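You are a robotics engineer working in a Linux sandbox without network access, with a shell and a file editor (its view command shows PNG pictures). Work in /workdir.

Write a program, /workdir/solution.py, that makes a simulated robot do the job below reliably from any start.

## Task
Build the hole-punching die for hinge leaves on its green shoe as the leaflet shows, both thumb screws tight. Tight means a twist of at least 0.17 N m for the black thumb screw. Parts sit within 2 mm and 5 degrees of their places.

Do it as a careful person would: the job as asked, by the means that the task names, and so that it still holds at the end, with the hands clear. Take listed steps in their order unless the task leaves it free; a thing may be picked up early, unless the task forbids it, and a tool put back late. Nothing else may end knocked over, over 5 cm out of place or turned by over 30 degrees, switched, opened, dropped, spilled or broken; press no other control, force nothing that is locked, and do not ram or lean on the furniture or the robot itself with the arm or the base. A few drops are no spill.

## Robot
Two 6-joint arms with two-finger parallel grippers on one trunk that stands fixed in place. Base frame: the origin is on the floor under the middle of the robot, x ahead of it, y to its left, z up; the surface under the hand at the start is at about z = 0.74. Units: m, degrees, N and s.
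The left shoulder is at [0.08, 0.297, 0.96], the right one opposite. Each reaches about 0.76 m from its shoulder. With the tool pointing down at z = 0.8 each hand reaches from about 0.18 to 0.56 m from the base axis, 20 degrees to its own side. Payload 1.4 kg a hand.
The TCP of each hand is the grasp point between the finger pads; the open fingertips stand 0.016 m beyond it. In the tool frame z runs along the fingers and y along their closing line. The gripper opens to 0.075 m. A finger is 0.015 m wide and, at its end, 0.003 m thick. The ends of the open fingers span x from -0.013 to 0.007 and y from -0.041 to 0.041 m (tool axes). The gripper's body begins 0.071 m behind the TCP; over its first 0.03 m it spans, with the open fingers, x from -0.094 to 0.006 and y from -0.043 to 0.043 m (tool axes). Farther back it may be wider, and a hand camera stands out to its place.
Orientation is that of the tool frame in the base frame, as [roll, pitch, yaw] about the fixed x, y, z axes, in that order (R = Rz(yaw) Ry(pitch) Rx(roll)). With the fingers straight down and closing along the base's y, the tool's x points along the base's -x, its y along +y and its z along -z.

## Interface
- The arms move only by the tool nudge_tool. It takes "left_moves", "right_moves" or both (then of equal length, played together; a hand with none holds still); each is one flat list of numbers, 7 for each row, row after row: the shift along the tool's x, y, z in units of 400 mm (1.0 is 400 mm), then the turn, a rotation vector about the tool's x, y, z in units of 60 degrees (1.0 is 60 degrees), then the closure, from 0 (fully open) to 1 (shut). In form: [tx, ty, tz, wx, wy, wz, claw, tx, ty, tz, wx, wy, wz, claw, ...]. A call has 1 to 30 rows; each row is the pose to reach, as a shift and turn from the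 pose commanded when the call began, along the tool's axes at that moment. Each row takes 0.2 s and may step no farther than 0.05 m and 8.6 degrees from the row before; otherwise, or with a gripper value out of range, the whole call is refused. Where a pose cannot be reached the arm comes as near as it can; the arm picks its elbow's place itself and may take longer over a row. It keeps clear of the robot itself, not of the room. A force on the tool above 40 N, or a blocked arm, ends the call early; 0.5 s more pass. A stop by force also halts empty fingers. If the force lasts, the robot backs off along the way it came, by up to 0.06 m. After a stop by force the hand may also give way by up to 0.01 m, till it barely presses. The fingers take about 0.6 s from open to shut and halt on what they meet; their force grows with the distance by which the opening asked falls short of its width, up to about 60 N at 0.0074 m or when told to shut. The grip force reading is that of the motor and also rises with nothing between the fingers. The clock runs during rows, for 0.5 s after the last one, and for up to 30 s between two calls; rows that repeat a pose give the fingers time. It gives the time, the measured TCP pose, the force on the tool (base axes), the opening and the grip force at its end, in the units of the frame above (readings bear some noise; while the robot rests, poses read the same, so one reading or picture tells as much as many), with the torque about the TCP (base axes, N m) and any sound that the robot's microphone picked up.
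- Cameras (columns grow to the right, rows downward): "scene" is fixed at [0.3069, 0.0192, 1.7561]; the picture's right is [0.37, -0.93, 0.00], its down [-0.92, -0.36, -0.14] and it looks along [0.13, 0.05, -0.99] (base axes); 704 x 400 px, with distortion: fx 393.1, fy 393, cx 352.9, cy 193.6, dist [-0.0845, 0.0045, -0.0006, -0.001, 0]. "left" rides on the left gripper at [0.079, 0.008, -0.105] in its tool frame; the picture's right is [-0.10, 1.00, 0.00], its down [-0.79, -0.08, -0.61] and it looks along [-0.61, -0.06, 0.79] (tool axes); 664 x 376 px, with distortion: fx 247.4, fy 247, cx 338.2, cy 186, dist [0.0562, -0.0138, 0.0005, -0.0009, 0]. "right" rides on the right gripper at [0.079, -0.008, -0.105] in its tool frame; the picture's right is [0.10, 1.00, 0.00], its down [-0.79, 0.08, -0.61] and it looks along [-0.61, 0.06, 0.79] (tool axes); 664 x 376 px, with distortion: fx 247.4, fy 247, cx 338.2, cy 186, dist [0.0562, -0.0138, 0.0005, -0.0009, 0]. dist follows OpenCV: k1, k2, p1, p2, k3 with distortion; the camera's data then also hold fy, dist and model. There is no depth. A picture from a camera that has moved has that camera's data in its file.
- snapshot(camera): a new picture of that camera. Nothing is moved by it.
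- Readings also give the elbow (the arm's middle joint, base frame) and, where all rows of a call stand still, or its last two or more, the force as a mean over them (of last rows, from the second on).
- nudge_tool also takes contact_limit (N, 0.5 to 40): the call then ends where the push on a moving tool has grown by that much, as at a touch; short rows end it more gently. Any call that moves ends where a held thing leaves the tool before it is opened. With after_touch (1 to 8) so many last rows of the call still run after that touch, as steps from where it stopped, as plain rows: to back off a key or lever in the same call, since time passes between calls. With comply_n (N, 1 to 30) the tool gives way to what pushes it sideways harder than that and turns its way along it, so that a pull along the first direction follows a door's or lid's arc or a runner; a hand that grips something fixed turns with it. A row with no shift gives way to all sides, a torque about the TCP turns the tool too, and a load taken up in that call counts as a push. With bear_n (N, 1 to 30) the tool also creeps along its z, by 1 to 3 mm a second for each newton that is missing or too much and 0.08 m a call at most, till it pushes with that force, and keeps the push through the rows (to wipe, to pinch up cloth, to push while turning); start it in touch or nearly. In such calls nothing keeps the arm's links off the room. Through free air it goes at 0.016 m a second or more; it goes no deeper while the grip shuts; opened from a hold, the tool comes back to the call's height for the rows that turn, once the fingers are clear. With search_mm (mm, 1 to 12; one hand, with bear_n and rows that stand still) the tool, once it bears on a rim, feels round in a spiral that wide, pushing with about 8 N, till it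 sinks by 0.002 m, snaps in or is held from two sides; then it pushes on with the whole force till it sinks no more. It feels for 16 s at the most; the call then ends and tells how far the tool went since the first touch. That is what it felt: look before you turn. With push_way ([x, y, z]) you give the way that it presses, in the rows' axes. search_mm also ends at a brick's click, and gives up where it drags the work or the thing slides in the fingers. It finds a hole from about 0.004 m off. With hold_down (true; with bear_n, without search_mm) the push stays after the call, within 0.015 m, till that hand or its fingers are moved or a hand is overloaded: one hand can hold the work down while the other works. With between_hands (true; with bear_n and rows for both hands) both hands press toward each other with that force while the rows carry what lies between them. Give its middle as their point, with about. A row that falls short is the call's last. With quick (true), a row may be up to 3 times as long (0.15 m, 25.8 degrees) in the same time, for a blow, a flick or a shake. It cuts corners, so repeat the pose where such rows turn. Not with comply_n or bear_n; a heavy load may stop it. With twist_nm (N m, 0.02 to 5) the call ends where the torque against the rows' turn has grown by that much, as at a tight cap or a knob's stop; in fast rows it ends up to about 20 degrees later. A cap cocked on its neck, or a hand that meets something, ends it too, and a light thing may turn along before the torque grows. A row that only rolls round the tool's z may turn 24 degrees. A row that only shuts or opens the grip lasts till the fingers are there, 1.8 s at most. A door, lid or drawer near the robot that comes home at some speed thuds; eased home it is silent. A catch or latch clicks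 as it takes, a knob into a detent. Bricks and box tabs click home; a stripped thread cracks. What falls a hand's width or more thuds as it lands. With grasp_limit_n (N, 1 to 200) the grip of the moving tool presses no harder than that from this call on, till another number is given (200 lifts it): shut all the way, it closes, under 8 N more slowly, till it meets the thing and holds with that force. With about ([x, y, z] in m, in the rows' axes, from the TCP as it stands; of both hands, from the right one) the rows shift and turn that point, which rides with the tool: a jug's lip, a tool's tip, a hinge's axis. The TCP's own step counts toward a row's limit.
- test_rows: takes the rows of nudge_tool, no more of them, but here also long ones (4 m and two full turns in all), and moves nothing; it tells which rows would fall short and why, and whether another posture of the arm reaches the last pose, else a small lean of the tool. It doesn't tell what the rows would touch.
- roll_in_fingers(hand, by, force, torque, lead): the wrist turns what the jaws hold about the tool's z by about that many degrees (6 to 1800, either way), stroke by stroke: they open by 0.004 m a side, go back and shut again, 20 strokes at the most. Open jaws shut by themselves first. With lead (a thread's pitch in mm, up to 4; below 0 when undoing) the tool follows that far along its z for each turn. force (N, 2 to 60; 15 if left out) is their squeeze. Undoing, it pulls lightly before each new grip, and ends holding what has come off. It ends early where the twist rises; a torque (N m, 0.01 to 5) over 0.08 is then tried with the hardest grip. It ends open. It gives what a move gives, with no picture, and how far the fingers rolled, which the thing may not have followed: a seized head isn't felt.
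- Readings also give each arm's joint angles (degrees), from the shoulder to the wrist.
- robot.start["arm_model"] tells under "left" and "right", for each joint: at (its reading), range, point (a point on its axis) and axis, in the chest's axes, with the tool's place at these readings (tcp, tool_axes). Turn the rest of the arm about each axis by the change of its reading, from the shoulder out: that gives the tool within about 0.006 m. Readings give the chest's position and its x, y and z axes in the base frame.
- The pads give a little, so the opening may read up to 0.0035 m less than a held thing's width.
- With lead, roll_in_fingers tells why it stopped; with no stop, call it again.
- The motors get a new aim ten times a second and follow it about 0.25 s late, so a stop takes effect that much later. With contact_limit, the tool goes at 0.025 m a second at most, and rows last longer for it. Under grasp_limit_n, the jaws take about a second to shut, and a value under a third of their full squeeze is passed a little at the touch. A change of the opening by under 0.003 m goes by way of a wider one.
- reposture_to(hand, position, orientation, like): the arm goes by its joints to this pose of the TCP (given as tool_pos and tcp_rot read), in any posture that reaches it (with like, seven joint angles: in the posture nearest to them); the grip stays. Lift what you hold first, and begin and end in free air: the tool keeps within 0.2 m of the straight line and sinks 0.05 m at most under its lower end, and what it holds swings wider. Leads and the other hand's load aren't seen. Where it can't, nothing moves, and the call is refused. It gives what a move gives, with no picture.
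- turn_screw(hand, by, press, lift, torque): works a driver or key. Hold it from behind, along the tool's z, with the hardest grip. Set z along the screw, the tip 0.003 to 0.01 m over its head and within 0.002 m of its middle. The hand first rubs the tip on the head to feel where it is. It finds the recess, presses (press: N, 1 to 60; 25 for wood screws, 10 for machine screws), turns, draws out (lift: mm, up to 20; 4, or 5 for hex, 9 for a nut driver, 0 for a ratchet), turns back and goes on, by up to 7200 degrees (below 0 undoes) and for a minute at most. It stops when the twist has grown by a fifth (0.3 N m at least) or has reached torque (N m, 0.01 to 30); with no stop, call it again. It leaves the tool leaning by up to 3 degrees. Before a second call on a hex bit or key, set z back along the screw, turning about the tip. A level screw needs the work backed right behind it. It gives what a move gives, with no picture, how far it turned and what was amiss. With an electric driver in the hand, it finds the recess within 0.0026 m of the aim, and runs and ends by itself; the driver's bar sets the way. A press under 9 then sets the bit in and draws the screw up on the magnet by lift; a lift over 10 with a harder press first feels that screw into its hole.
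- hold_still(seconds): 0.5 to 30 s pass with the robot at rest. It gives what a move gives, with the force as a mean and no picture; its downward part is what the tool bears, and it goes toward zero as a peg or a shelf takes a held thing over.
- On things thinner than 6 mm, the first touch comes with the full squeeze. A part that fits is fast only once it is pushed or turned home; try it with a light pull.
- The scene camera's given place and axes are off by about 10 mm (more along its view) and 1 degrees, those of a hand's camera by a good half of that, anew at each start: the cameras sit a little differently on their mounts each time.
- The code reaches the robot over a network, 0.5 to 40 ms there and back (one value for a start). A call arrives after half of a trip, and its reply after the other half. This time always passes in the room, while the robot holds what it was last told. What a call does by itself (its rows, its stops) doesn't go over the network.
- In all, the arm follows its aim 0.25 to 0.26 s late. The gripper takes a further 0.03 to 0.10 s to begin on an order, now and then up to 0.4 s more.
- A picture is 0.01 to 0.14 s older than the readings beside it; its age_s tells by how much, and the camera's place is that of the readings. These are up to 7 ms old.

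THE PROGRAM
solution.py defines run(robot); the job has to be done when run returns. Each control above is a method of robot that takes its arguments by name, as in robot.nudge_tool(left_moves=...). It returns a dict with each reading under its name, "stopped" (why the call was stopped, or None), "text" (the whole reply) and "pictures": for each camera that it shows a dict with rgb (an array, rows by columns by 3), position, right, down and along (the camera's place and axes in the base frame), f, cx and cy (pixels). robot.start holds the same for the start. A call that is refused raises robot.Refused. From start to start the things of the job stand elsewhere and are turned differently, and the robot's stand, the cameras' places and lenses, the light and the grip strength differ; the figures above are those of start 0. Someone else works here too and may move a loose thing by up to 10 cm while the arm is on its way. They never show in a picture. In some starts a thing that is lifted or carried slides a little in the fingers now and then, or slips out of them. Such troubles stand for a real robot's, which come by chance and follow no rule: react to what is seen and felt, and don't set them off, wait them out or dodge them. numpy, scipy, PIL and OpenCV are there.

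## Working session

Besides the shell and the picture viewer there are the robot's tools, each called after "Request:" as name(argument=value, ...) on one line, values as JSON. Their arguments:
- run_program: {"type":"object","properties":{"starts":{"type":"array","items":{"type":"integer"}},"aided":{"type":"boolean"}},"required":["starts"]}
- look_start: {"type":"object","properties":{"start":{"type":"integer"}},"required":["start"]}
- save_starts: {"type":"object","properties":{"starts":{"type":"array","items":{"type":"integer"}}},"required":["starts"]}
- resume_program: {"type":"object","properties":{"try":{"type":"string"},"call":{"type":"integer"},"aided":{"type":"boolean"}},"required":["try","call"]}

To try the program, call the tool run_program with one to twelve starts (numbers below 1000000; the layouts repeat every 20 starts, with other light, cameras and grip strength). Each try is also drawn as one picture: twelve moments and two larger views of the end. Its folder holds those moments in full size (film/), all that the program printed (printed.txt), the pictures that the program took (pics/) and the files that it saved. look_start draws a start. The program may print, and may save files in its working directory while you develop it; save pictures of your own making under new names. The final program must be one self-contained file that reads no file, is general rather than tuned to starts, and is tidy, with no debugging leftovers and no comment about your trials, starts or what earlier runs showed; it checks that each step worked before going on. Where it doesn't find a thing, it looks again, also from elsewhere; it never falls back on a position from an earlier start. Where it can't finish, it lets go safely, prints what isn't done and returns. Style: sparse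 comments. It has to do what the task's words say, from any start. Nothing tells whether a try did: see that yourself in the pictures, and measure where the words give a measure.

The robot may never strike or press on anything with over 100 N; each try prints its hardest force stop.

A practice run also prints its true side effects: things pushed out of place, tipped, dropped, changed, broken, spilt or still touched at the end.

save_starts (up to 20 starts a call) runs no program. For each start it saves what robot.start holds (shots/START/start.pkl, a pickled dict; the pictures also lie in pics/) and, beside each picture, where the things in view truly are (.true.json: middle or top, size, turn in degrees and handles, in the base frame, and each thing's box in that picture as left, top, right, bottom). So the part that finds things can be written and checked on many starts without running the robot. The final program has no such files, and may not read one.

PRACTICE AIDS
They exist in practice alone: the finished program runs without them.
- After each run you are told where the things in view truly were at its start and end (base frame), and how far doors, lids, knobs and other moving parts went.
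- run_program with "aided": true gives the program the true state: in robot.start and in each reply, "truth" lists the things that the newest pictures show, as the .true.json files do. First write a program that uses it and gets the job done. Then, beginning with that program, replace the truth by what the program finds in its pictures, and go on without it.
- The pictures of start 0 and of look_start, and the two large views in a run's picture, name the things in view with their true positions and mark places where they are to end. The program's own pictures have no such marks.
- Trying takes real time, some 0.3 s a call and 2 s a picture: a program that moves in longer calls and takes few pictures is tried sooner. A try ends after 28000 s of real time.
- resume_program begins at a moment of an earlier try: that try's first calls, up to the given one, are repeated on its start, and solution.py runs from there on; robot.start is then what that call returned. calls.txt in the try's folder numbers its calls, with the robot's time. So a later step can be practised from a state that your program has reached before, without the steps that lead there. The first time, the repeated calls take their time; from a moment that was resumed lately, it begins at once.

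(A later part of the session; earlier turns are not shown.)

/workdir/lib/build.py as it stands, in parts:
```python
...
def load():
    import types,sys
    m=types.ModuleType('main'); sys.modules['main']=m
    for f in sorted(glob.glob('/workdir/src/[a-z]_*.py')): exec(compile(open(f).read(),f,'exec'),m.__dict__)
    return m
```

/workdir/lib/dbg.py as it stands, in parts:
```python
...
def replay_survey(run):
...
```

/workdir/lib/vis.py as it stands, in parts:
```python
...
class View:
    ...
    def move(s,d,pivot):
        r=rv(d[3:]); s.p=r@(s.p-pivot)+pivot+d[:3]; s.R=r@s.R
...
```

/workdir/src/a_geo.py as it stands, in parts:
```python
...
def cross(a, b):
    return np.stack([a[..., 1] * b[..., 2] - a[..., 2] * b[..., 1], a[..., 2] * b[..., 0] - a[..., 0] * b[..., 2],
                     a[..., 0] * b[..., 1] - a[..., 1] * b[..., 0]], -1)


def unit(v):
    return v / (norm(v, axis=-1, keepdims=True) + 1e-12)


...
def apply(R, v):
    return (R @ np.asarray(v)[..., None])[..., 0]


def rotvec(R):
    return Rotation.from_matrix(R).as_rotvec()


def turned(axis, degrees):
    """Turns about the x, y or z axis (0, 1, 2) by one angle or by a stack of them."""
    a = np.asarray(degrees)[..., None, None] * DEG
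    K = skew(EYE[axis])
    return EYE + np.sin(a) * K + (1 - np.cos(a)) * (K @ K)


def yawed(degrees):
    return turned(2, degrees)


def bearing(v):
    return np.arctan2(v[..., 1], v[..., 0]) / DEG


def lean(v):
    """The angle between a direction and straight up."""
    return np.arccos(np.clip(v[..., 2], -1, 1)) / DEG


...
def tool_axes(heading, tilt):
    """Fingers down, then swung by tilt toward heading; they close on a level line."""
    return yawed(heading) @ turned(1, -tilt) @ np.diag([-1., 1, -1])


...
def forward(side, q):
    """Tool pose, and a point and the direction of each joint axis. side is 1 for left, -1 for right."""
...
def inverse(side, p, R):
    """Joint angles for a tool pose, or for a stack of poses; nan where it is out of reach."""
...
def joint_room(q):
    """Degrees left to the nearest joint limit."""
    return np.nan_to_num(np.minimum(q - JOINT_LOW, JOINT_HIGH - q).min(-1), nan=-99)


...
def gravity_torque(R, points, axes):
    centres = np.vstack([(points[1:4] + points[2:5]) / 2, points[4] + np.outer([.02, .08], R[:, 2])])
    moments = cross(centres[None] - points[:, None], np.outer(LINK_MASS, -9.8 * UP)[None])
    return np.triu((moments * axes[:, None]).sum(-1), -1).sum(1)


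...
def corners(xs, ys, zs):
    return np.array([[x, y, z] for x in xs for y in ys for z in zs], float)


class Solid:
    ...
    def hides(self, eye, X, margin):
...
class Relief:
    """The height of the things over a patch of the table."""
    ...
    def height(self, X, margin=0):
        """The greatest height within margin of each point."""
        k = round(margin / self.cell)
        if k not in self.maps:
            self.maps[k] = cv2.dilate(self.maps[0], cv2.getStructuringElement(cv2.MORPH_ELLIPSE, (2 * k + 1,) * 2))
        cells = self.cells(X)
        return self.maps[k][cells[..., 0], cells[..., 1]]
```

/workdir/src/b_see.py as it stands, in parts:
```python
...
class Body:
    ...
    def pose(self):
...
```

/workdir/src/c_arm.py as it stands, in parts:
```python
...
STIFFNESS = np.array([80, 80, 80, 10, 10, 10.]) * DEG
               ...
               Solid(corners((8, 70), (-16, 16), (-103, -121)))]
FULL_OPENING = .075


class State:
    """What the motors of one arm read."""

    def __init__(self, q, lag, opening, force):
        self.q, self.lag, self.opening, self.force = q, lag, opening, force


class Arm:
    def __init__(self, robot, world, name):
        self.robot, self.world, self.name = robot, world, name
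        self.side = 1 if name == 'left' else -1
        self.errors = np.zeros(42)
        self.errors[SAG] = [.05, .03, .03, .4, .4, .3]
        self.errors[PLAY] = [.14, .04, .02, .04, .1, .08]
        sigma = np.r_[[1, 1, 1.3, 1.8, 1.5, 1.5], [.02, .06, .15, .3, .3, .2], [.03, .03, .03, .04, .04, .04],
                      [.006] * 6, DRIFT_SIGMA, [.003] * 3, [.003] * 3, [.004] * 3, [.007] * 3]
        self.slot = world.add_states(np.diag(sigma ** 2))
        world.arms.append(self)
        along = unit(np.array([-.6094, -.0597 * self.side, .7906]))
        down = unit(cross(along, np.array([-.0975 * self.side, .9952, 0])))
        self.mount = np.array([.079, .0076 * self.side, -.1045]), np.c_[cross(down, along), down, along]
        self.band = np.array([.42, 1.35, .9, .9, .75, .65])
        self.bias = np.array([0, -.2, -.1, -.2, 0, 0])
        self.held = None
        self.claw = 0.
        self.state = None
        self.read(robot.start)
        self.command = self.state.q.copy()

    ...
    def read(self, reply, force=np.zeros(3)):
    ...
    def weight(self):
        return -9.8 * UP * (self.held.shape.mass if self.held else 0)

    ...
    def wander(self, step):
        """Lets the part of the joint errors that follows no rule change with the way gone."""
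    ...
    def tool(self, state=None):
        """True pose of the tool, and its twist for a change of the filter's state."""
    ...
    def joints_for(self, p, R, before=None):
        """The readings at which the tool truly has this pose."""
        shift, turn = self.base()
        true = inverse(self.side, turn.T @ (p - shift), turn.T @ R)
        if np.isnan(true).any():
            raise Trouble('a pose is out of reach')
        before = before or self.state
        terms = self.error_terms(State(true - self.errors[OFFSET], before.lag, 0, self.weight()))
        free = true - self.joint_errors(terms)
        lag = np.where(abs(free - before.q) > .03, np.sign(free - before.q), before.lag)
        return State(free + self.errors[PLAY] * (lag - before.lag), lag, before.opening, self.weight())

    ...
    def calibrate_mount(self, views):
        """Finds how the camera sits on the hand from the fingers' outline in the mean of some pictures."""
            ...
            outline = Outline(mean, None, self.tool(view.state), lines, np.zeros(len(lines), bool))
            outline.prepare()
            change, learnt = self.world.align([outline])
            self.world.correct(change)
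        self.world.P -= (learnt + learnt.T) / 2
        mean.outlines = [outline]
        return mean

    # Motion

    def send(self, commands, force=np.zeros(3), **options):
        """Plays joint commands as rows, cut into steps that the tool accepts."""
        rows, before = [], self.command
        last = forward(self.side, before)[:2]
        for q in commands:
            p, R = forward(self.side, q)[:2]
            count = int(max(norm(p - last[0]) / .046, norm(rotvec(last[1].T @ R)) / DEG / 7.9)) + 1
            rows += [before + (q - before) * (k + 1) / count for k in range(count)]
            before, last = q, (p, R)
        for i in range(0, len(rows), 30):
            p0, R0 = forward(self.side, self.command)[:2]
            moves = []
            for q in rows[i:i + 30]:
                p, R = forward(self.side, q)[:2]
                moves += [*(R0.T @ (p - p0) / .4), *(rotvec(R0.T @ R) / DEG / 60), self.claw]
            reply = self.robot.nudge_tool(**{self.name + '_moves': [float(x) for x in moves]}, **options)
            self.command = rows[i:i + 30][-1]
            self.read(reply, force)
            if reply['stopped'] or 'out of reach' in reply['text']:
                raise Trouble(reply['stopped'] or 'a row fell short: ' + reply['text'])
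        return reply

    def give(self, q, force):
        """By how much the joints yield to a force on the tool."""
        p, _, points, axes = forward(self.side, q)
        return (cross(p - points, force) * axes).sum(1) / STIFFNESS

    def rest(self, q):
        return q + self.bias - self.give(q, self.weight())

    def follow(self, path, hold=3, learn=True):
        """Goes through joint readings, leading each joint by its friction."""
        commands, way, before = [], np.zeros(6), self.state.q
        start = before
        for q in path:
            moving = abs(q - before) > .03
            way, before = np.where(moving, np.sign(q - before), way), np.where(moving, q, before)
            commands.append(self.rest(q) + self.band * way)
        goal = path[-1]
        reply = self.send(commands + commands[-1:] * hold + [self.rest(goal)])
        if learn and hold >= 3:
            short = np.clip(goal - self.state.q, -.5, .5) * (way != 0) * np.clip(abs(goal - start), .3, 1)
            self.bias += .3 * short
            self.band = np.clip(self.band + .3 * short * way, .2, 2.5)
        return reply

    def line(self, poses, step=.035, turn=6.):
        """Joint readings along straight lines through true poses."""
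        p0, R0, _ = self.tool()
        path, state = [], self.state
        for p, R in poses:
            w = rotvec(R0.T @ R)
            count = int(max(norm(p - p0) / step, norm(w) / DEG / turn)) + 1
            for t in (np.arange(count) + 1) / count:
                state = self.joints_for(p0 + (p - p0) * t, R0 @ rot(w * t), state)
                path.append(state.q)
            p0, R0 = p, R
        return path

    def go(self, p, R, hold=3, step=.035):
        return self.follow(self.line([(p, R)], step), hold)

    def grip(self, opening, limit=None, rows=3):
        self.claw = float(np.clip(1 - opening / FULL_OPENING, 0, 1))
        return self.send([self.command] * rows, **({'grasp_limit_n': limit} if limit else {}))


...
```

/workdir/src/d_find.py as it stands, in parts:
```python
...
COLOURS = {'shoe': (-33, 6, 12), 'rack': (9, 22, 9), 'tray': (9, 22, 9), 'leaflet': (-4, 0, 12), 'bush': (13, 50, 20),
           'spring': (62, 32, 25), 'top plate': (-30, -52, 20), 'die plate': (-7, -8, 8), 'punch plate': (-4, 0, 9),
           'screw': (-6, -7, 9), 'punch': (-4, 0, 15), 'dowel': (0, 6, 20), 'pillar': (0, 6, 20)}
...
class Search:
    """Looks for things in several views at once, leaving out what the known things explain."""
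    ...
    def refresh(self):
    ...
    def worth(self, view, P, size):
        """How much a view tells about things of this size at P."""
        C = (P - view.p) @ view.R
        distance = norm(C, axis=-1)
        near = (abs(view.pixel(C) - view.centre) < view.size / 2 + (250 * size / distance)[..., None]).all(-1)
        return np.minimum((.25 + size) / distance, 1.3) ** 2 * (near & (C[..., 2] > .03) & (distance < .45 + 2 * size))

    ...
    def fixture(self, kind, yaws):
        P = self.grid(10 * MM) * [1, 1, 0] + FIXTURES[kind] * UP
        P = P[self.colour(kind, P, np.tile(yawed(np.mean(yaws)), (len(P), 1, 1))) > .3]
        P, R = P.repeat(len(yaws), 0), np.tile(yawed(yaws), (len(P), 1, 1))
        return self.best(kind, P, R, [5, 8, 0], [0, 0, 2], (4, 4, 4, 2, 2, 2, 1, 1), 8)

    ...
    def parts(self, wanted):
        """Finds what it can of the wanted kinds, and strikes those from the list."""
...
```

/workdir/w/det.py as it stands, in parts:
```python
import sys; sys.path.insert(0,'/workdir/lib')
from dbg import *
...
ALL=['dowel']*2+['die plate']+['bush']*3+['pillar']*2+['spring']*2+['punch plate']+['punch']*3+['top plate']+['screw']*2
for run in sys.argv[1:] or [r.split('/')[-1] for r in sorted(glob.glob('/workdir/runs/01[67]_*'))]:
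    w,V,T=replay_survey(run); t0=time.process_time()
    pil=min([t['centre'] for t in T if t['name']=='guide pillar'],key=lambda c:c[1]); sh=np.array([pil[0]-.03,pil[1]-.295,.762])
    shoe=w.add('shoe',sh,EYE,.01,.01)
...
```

View /workdir/w/a.png

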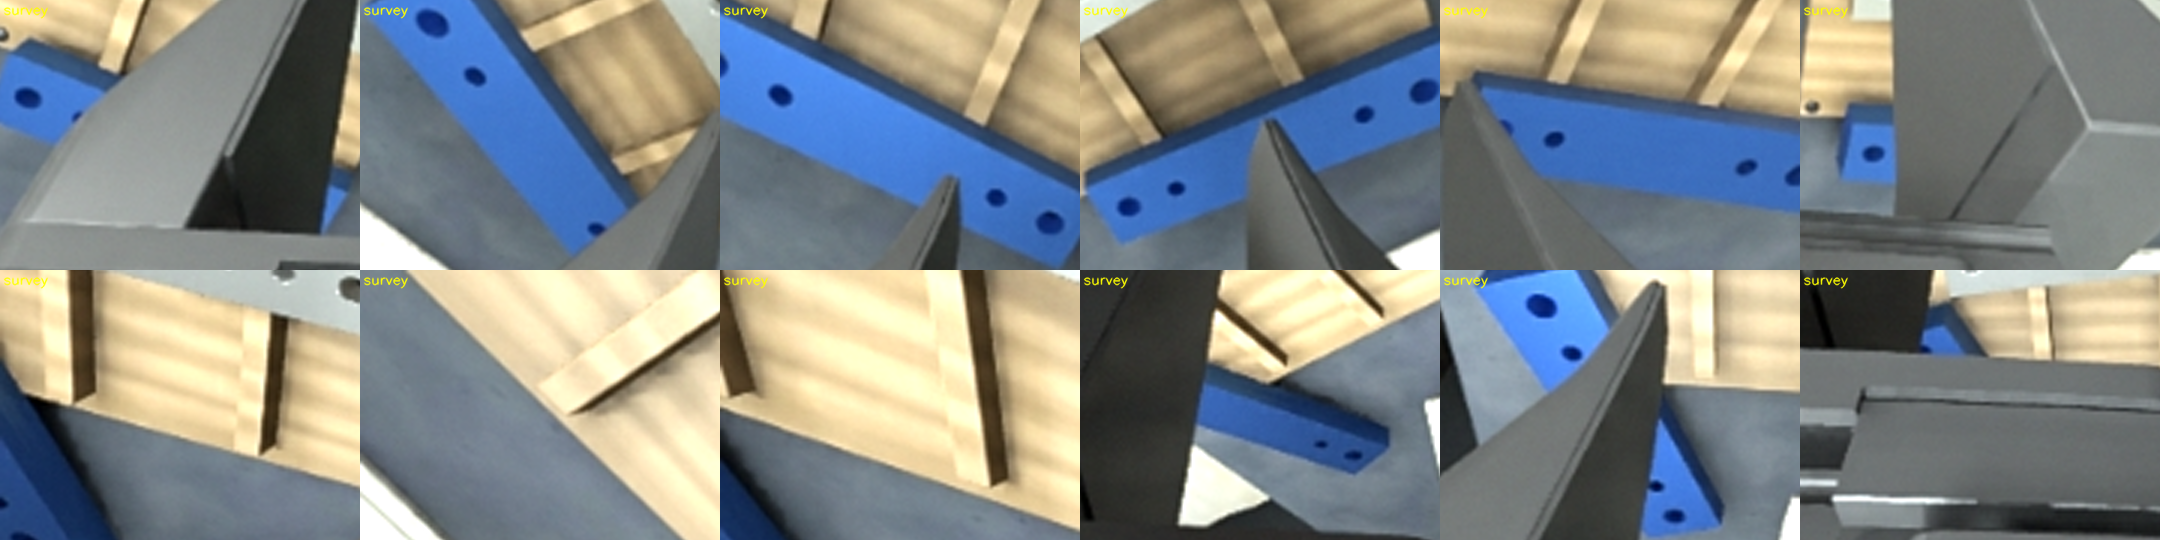

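```bash
cd /workdir
python - <<'E'
s=open('/workdir/src/d_find.py').read()
s=s.replace("(distance < .45 + 2 * size)","(distance < .56 + size)")
open('/workdir/src/d_find.py','w').write(s)
s=open('/workdir/src/c_arm.py').read()
a=s.index("    # Motion")
s=s[:a]+'''    # Motion

    def send(self, commands, force=np.zeros(3), claws=None, **options):
        """Plays joint commands as rows, cut into steps that the tool accepts."""
        rows, before = [], self.command
        last = forward(self.side, before)[:2]
        for q, claw in zip(commands, claws or [self.claw] * len(commands)):
            p, R = forward(self.side, q)[:2]
            count = int(max(norm(p - last[0]) / .045, norm(rotvec(last[1].T @ R)) / DEG / 7.8)) + 1
            rows += [(before + (q - before) * (k + 1) / count, claw) for k in range(count)]
            before, last, self.claw = q, (p, R), claw
        for i in range(0, len(rows), 30):
            p0, R0 = forward(self.side, self.command)[:2]
            moves = []
            for q, claw in rows[i:i + 30]:
                p, R = forward(self.side, q)[:2]
                moves += [*(R0.T @ (p - p0) / .4), *(rotvec(R0.T @ R) / DEG / 60), claw]
            reply = self.robot.nudge_tool(**{self.name + '_moves': [float(x) for x in moves]}, **options)
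            self.command = q
            self.read(reply, force)
            if reply['stopped'] or 'out of reach' in reply['text']:
                self.command, self.adrift = self.rest(self.state.q), True
                raise Trouble(reply['stopped'] or 'the arm fell short')
        return reply

    def reposture(self, q):
        """Goes to joint readings by an absolute order, after which the commanded pose is known again."""
        p, R = forward(self.side, q)[:2]
        orientation = Rotation.from_matrix(R).as_euler('xyz', degrees=True)
        self.read(self.robot.reposture_to(hand=self.name, position=p.tolist(), orientation=orientation.tolist(),
                                          like=np.insert(q, 2, 0).tolist()))
        self.command, self.adrift = q, False

    def allows(self, path):
        """Whether the robot's own body leaves room for these joint readings."""
        p0, R0 = forward(self.side, self.command)[:2]
        poses = [forward(self.side, q)[:2] for q in path]
        moves = [float(x) for p, R in poses for x in (*(R0.T @ (p - p0) / .4), *(rotvec(R0.T @ R) / DEG / 60), self.claw)]
        try:
            text = self.robot.test_rows(**{self.name + '_moves': moves})['text']
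        except self.robot.Refused:
            return True
        return "robot's body" not in text

    def give(self, q, force):
        """By how much the joints yield to a force on the tool."""
        p, _, points, axes = forward(self.side, q)
        return (cross(p - points, force) * axes).sum(1) / STIFFNESS

    def lead_terms(self, q, way):
        _, R, points, axes = forward(self.side, q)
        torque = gravity_torque(R, points, axes)
        return np.c_[way, way * abs(torque), np.ones(6), torque]

    def rest(self, q, way=np.zeros(6)):
        """The command under which the joints come to q, going this way against their friction."""
        return q + (self.lead_terms(q, way) * self.lead).sum(1) - self.give(q, self.weight())

    def learn_lead(self, command, way, distance):
        q = self.state.q
        terms, miss = self.lead_terms(q, way), command - self.rest(q, way)
        dev('lead', self.name, q, way, distance, command + self.give(q, self.weight()) - q, terms, miss)  # DEV
        for j in np.flatnonzero((distance > 1) & (abs(miss) < 1.5)):
            spread = self.lead_covariance[j] @ terms[j]
            gain = spread / (terms[j] @ spread + LEAD_SCATTER[j] ** 2)
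            self.lead[j] += gain * miss[j]
            self.lead_covariance[j] -= np.outer(gain, spread)

    def leading(self, path, push=0.):
        """Commands that take the joints through a path of readings while the tool pushes down."""
        commands, way, distance, before = [], np.zeros(6), np.zeros(6), self.state.q
        for q in path:
            moving = abs(q - before) > .03
            distance = np.where(moving, abs(q - before) + distance * (np.sign(q - before) == way), distance)
            way, before = np.where(moving, np.sign(q - before), way), np.where(moving, q, before)
            commands.append(self.rest(q, way) - self.give(q, push * UP))
        return commands, way, distance

    def follow(self, path, hold=3, trim=0., free=True):
        """Goes through joint readings and eases the motors there. Returns by how much the joints fell short."""
        commands, way, distance = self.leading(path)
        commands = [c + trim for c in commands]
        self.send(commands + commands[-1:] * hold + [self.rest(path[-1])])
        if free and hold >= 2:
            self.learn_lead(commands[-1], way, distance)
        return path[-1] - self.state.q

    def line(self, poses, step=.035, turn=6., state=None):
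        """Joint readings along straight lines through true poses."""
        state = state or self.state
        p0, R0, _ = self.tool(state)
        path = []
        for p, R in poses:
            w = rotvec(R0.T @ R)
            count = int(max(norm(p - p0) / step, norm(w) / DEG / turn)) + 1
            for t in (np.arange(count) + 1) / count:
                state = self.joints_for(p0 + (p - p0) * t, R0 @ rot(w * t), state)
                path.append(state.q)
            p0, R0 = p, R
        return path

    def press(self, force, down=0.):
        """Pushes straight down with about this force, following the part by up to down."""
        p, R, _ = self.tool()
        path = self.line([(p - down * UP, R)], 4 * MM) if down else [self.state.q]
        way = np.sign(-self.give(path[0], UP)) * [0, 1, 0, 0, 0, 0]
        commands = self.leading(path, force)[0] if down else [self.rest(path[0], way) - self.give(path[0], force * UP)]
        ramp = [self.command + (commands[0] - self.command) * t for t in (.4, .7)]
        self.send(ramp + commands + commands[-1:] * 2, force * UP)

    def ease(self):
        self.send([(self.command + self.rest(self.state.q)) / 2] + [self.rest(self.state.q)] * 2)

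    def set_opening(self, opening):
        self.claw = float(np.clip(1 - opening / FULL_OPENING, 0, 1))

    def grip(self, opening, force=GRIP):
        self.set_opening(opening)
        self.send([self.command] * 2, grasp_limit_n=force)
'''
s=s.replace('''        self.band = np.array([.42, 1.35, .9, .9, .75, .65])
        self.bias = np.array([0, -.2, -.1, -.2, 0, 0])
''','''        self.lead = LEAD.copy()
        self.lead_covariance = [np.diag(sigma ** 2) for sigma in LEAD_SIGMA]
        self.adrift = True
''')
s=s.replace('''FULL_OPENING = .075
''','''FULL_OPENING = .075
GRIP = 45
# A joint trails its command by friction, friction under load, an offset and sag under load.
LEAD = np.array([[.42, 0, 0, 0], [.9, .06, -.1, 0], [.7, .04, -.2, 0], [.8, 0, -.1, 0], [.7, 0, 0, 0], [.62, 0, 0, 0]])
LEAD_SIGMA = np.array([[.1, 0, .05, 0], [.3, .04, .2, .04], [.2, .05, .2, .05], [.2, .1, .2, .2], [.15, .1, .1, .2], [.15, .1, .1, .2]])
LEAD_SCATTER = np.array([.06, .25, .2, .15, .15, .15])


class Trouble(Exception):
    pass
''')
s=s.replace('''            raise Trouble('a pose is out of reach')
''','''            raise Trouble('a pose is out of reach')
''')
open('/workdir/src/c_arm.py','w').write(s)
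E
cat > src/e_plan.py <<'E'


# ---------------------------------------------------------------- planning

def finger_points():
    """Points on the back of one finger, in its own frame."""
    points = []
    for z in (16, 12, 7, 1, -6, -14, -23, -33, -45, -58, -71):
        back, thick = np.interp(z, (-71, -10.5, 16), (-84, -30, -7)), np.interp(z, (-71, -10.5, 16), (33, 7.8, 2.8))
        points += [(x, thick, z) for x in np.linspace(back, 6, int((6 - back) / 9) + 2)] + [(back, 0, z), (6, 0, z)]
    return np.array(points) * MM


FINGER_POINTS = finger_points()
HAND_POINTS = MM * np.vstack([corners(np.linspace(-94, 8, 8), np.linspace(-45, 45, 7), (-70,)),
                              corners((-94, 8), np.linspace(-48, 48, 7), (-88, -106, -125, -150)),
                              corners((-60, -26), (-48, 48), (-100, -150)), corners((20, 35, 50), (-14, 14), (-103,)),
                              corners((66, 83, 100), (-24, -8, 8, 24), (-95, -126)),
                              corners((-85, -44, 0, 35), (-35, 0, 35), (-175, -215))])
ARM_SPHERES = np.array([(0, 0, 0), (-10, 0, -45), (0, 0, -90), (-70, 0, -90), (85, 0, -115), (0, 0, -166), (-44, 0, -166)]) * MM
ARM_RADII = np.array([20, 40, 50, 50, 30, 45, 40, 40, 40, 40, 40]) * MM
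ARM_GAP = .04
NO_WAY = 1e3


def both_fingers(opening):
    points = FINGER_POINTS + [0, opening / 2, 0]
    return np.vstack([points, points * [1, -1, 1]])


def placed(points, p, R):
    return points.astype(np.float32) @ R.swapaxes(-1, -2).astype(np.float32) + p[..., None, :].astype(np.float32)


def depth_in(relief, X, margin):
    """How far each set of points must rise to clear the things by this margin."""
    return (relief.height(X, margin) - X[..., 2]).max(-1)


def spheres(side, q, p, R):
    """Centres of spheres that cover hand, wrist and forearm."""
    hand = placed(ARM_SPHERES, p, R)
    out = yawed(-side * q[..., 0])[..., 0]
    upper, last = (np.sin(a * DEG)[..., None] * out + np.cos(a * DEG)[..., None] * UP for a in (q[..., 1], q[..., 1:4].sum(-1)))
    elbow, wrist = np.array([.06, .3 * side, .96]) + .02 * out + .264 * upper, hand[..., -1, :] - .074 * last
    return np.concatenate([hand] + [(wrist + (elbow - wrist) * t)[..., None, :] for t in (0, .25, .5, .75)], -2)


def spheres_along(arm, path):
    poses = [forward(arm.side, q)[:2] for q in path]
    return spheres(arm.side, np.array(path), np.array([p for p, _ in poses]), np.array([R for _, R in poses]))


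def gap_between(many, others):
    """For each pose of one arm, the least gap to any of the poses of the other."""
    radii = np.tile(ARM_RADII, len(others))
    return (norm(many[:, :, None] - others.reshape(-1, 3), axis=-1) - ARM_RADII[:, None] - radii).min((1, 2))


def trunk_room(centres):
    """Roughly how far wrist and camera stay from the trunk."""
    wrist, camera = centres[..., 6, :], centres[..., 4, :]
    return np.minimum(np.hypot(wrist[..., 0] - .12, np.maximum(wrist[..., 2] - .97, 0) * .6) - .125,
                      np.hypot(camera[..., 0] - .09, np.maximum(.88 - camera[..., 2], 0)) - .06)


def posture_cost(arm, p, R, lift):
    """How awkward tool poses are for an arm, which must also rise by lift."""
    q = inverse(arm.side, p, R)
    room = np.minimum(joint_room(q), joint_room(inverse(arm.side, p + lift * UP, R)))
    q = np.nan_to_num(q)
    trunk = trunk_room(spheres(arm.side, q, p, R))
    tilt = lean(-R[..., 2])
    cost = (tilt / 35) ** 2 * (1 + (R[..., 2, 0] > 0)) + (q[..., 5] / 90) ** 2 + (np.maximum(16 - room, 0) / 6) ** 2
    cost += np.maximum(.015 - trunk, 0) * 100 + np.maximum(-arm.side * p[..., 1], 0) * 5
    return np.where((room > 4) & (trunk > -.03), cost, NO_WAY)


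class Grasps:
    """Ways to hold a part: tool poses in its frame, each of which may be spun about its z."""

    def __init__(self, p, R, cost, spins):
        self.p, self.R, self.cost, self.spins = p, R, cost, yawed(spins)

    @classmethod
    def of_kind(cls, kind):
        shape = SHAPES[kind]
        if shape.round:
            widest = shape.pieces[(shape.pieces[:, ::2] == shape.radius).all(1)][0]
            bearing_line = np.outer(np.arange(widest[1], widest[3], .5 * MM), UP)
            options = [(tool_axes(0, tilt), UP * (shape.height - depth * MM), tip, 0) for tilt in np.arange(-135, 136, 7.5)
                       for depth in (-6, -4, -2, 0, 2, 5, 8, 12) for tip in ((-1, 0, 8), (-4.5, 0, 13.5), (3.5, 0, 13.5))]
        else:
            bearing_line = corners((0,), np.arange(-80, 80, 2) * MM, np.arange(1, shape.height / MM, 2) * MM)
            options = [(turned(1, roll) @ tool_axes(90, tilt), np.array([0, along, rise + abs(roll) * .4]) * MM,
                        (-.5 + 6.5 * np.sign(tilt), 0, 16), (along / 14) ** 2 + abs(roll) / 2)
                       for tilt in np.arange(-30, 46, 7.5) for along in range(-60, 61, 15) for rise in (2, 4) for roll in (-20, -10, 0, 10, 20)]
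        R = np.array([o[0] for o in options])
        p = np.array([point - turn @ tip * MM for turn, point, tip, _ in options])
        x, _, z = np.moveaxis((bearing_line - p[:, None]) @ R / MM, -1, 0)
        inset = np.minimum(np.minimum(6 - x, 16 - z), (x + 7 + .87 * (16 - z)) * .75)
        contact = (np.clip(inset / 2 + .5, 0, 1) * (z > -12)).sum(1) * (.5 if shape.round else .25)
        cost = np.array([o[3] for o in options]) + (12 / np.maximum(contact, 1)) ** 2
        good = contact > 4.2
        return cls(p[good], R[good], cost[good], np.arange(0, 360, 10 if shape.round else 180))

    @classmethod
    def in_hand(cls, body):
        return cls((-body.p @ body.R)[None], body.R.T[None], np.zeros(1), np.arange(0, 360, 5 if body.shape.round else 180))

    def only(self, chosen):
        return Grasps(self.p[chosen], self.R[chosen], self.cost[chosen], bearing(self.spins[..., 0]))

    def at(self, p, R):
        """Tool poses for every grasp and spin."""
        turn = (R @ self.spins)[None]
        return p + apply(turn, self.p[:, None]), turn @ self.R[:, None]


def width_of(shape):
    return 2 * shape.radius if shape.round else shape.width


class Station:
    """A pose at which a part is taken or left, with the cost of each way of holding it there."""

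    def __init__(self, world, body, p, R, lift, taking):
        self.world, self.body, self.p, self.R, self.lift, self.taking = world, body, p, R, lift, taking
        others = [b for b in world.bodies if b is not body and not b.holder]
        middle = p + R @ body.shape.centre
        self.near = Relief(others, middle, (.13, .17), MM)
        self.far = Relief(others, middle, (.3, .3), 3 * MM)
        for solid in body.shape.solids:
            self.far.add(solid, p, R)
        self.gaps = (7 * MM, 3 * MM) if taking else (4 * MM, 2 * MM)

    def crowding(self, p, R):
        """The cost of nearness to other things, and the gap that the fingers should leave beside the part."""
        X = placed(HAND_POINTS, p, R)
        room = -depth_in(self.far, X, 6 * MM)
        cost = np.where(room > 2 * MM, np.maximum(.015 - room, 0) * 150 + (depth_in(self.far, X, 15 * MM) > 0), NO_WAY)
        best, gaps = np.full(len(p), NO_WAY), np.full(len(p), self.gaps[0])
        for gap, extra in zip(self.gaps, (0, 1.5)):
            k = np.flatnonzero((cost < NO_WAY) & (best > extra))
            X = placed(both_fingers(width_of(self.body.shape) + 2 * gap), p[k], R[k])
            room = -depth_in(self.near, X, MM)
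            own = np.where(room > .4 * MM, extra + np.maximum(2 * MM - room, 0) * 500, NO_WAY)
            own += sum(weight * (depth_in(self.near, X, margin * MM) > 0) for margin, weight in ((2, 2), (4, 1), (8, .4)))
            gaps[k[own < best[k]]] = gap
            best[k] = np.minimum(best[k], own)
        return cost + best, gaps

    def costs(self, grasps):
        """Cost by arm, grasp and spin."""
        p, R = grasps.at(self.p, self.R)
        total = np.full((2, *p.shape[:2]), NO_WAY)
        level = abs(R[..., 2, 1]) < (.3 if self.body.shape.round else .6 if self.taking else .06)
        usable = level & (R[..., 2, 2] < -.35) & (self.near.height(p) < p[..., 2] + 12 * MM)
        p, R = p[usable], R[usable]
        posture = np.array([posture_cost(arm, p, R, self.lift) for arm in self.world.arms])
        reached = posture.min(0) < NO_WAY
        posture[:, reached] += self.crowding(p[reached], R[reached])[0] + (R[reached, 2, 1] / .15) ** 2 * self.body.shape.round
        total[:, usable] = np.minimum(posture, NO_WAY)
        return total


def outer_points(arm):
    opening = max(arm.state.opening, (1 - arm.claw) * FULL_OPENING)
    points = [HAND_POINTS, both_fingers(opening)]
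    if arm.held:
        shape = arm.held.shape
        points.append(np.vstack([shape.points, shape.lines[:, :3]]) @ arm.held.R.T + arm.held.p)
    return np.vstack(points)


def raised(arm, relief, p, R):
    """The lowest point above p, within reach, from which the hand and its load are free to move."""
    rise = depth_in(relief, placed(outer_points(arm), p, R), 15 * MM) + 12 * MM
    rises = np.linspace(np.clip(rise, 0, .2), 0, 12)
    reached = joint_room(inverse(arm.side, p + np.outer(rises, UP), np.tile(R, (12, 1, 1)))) > 3
    return p + UP * rises[reached.argmax()] * reached.any()


def between(corners_of_path, step=5.):
    path = []
    for a, b in zip(corners_of_path, corners_of_path[1:]):
        count = int(abs(b - a).max() / step) + 1
        path += [a + (b - a) * (k + 1) / count for k in range(count)]
    return path


def crossing(arm, relief, start, goal):
    """Joint readings that lead over the things from one raised pose to another."""
    points, best = outer_points(arm), None
    lower = min(start[0][2], goal[0][2])
    for rise in (0, .025, .05, .08, .12, .17):
        for back in (0, .7) if rise else (0,):
            ends = []
            for p, R in (start, goal):
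                up = max(lower + rise - p[2], 0)
                ends += [(p, R), (p + up * (UP - back * unit((p - arm.shoulder) * [1, 1, 0])), R)]
            if min(joint_room(inverse(arm.side, *pose)) for pose in ends[1::2]) < 3 and rise:
                continue
            turns = [arm.joints_for(*ends[k]).q for k in (0, 1, 3, 2)]
            samples = between(turns, 1.5)
            p, R = (np.array(x) for x in zip(*(arm.tool(State(q, arm.state.lag, 0, arm.weight()))[:2] for q in samples)))
            depth = depth_in(relief, placed(points, p, R), 12 * MM) + 9 * MM
            trunk = trunk_room(spheres(arm.side, np.array(samples), p, R))
            cost = np.maximum(depth, 0).sum() * 10 + np.maximum(min(trunk[0], trunk[-1], 0) - trunk, 0).sum()
            if best is None or cost < best[0]:
                best = cost, between(turns[:2]) + between(turns[1:3], 6.5) + between(turns[2:]), depth.max()
            if cost == 0:
                return best[1]
    if best[2] > 8 * MM:
        raise Trouble('there is no free way')
    return best[1]


def in_sight(world, eye, targets, hands, ignore=()):
    """The share of the target points that nothing hides."""
    seen = np.ones(len(targets), bool)
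    solids = [(solid, *b.pose()[:2]) for b in world.bodies if b not in ignore for solid in b.shape.solids]
    for solid, p, R in solids + hands:
        seen &= ~solid.hides((eye - p) @ R, (targets - p) @ R, -.3 * MM)
    return seen.mean()


def vantages(arm, relief, target, best_elevation):
    """Tool poses from which the arm's camera sees a point past its fingers, with their costs."""
    heading, elevation, distance, aside, above = (a.ravel() for a in np.meshgrid(
        np.arange(-120, 121, 15), (25, 35, 45, 55, 70), (.15, .19, .24, .3, .36), (-35, 0, 35), (14, 27)))
    R = tool_axes(heading + aside, 52.4 + above - elevation)
    eyes = target - distance[:, None] * (yawed(heading) @ turned(1, elevation))[..., 0]
    p = eyes - R @ arm.mount[0]
    cost = posture_cost(arm, p, R, 0) * .3 + distance * 20 + ((elevation - best_elevation) / 25) ** 2 + abs(aside) / 100
    C = apply((R @ arm.mount[1]).swapaxes(1, 2), target - eyes)
    k = np.flatnonzero((cost < 100) & (abs(C[:, 1] / C[:, 2]) < .6))
    k = k[depth_in(relief, placed(outer_points(arm), p[k], R[k]), 24 * MM) < -.02]
    centres = spheres(arm.side, inverse(arm.side, p[k], R[k]), p[k], R[k])
    free = trunk_room(centres) > .01
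    return p[k][free], R[k][free], eyes[k][free], cost[k][free], centres[free]
E
cat > w/plan0.py <<'E'
import sys; sys.path.insert(0,'/workdir/lib')
from dbg import *
import glob
ALL=['dowel']*2+['die plate']+['bush']*3+['pillar']*2+['spring']*2+['punch plate']+['punch']*3+['top plate']+['screw']*2
for run in [r.split('/')[-1] for r in sorted(glob.glob('/workdir/runs/01[67]_*'))]:
    w,V,T=replay_survey(run)
    pil=min([t['centre'] for t in T if t['name']=='guide pillar'],key=lambda c:c[1]); sh=np.array([pil[0]-.03,pil[1]-.295,.762])
    shoe=w.add('shoe',sh,EYE,.01,.01)
    for a in w.arms: a.calibrate_mount(V[a.name])
    views=V['left'][::-1]+V['right'][::-1]
    for v in views: v.arm.wander(np.full(6,10.)); w.fit(v)
    S=Search(w,views)
    for k in ('rack','tray','leaflet'):
        f=S.fixture(k,np.arange(-28,29,4) if k=='leaflet' else [0]); w.add(k,*f[0][2:],2,.3)
    for v in views: v.arm.wander(np.full(6,10.)); w.fit(v)
    S.refresh(); want=list(ALL); S.parts(want)
    for v in views: v.arm.wander(np.full(6,10.)); w.fit(v)
    for a in w.arms: a.robot=None
    print(run,want,flush=True); pickle.dump(w,open(f'/workdir/w/world_{run[9:]}.pkl','wb'))
E
echo "def dev(*a): pass
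M.dev=dev" >> lib/dbg.py; python w/plan0.py
```

```text
016_start1 []
016_start12 []
016_start17 ['punch']
016_start7 []
017_start20 []
017_start22 []
017_start23 ['screw']
017_start25 []
017_start29 ['punch']
017_start31 []
017_start33 []
017_start36 []
017_start38 []
017_start39 ['bush']
```

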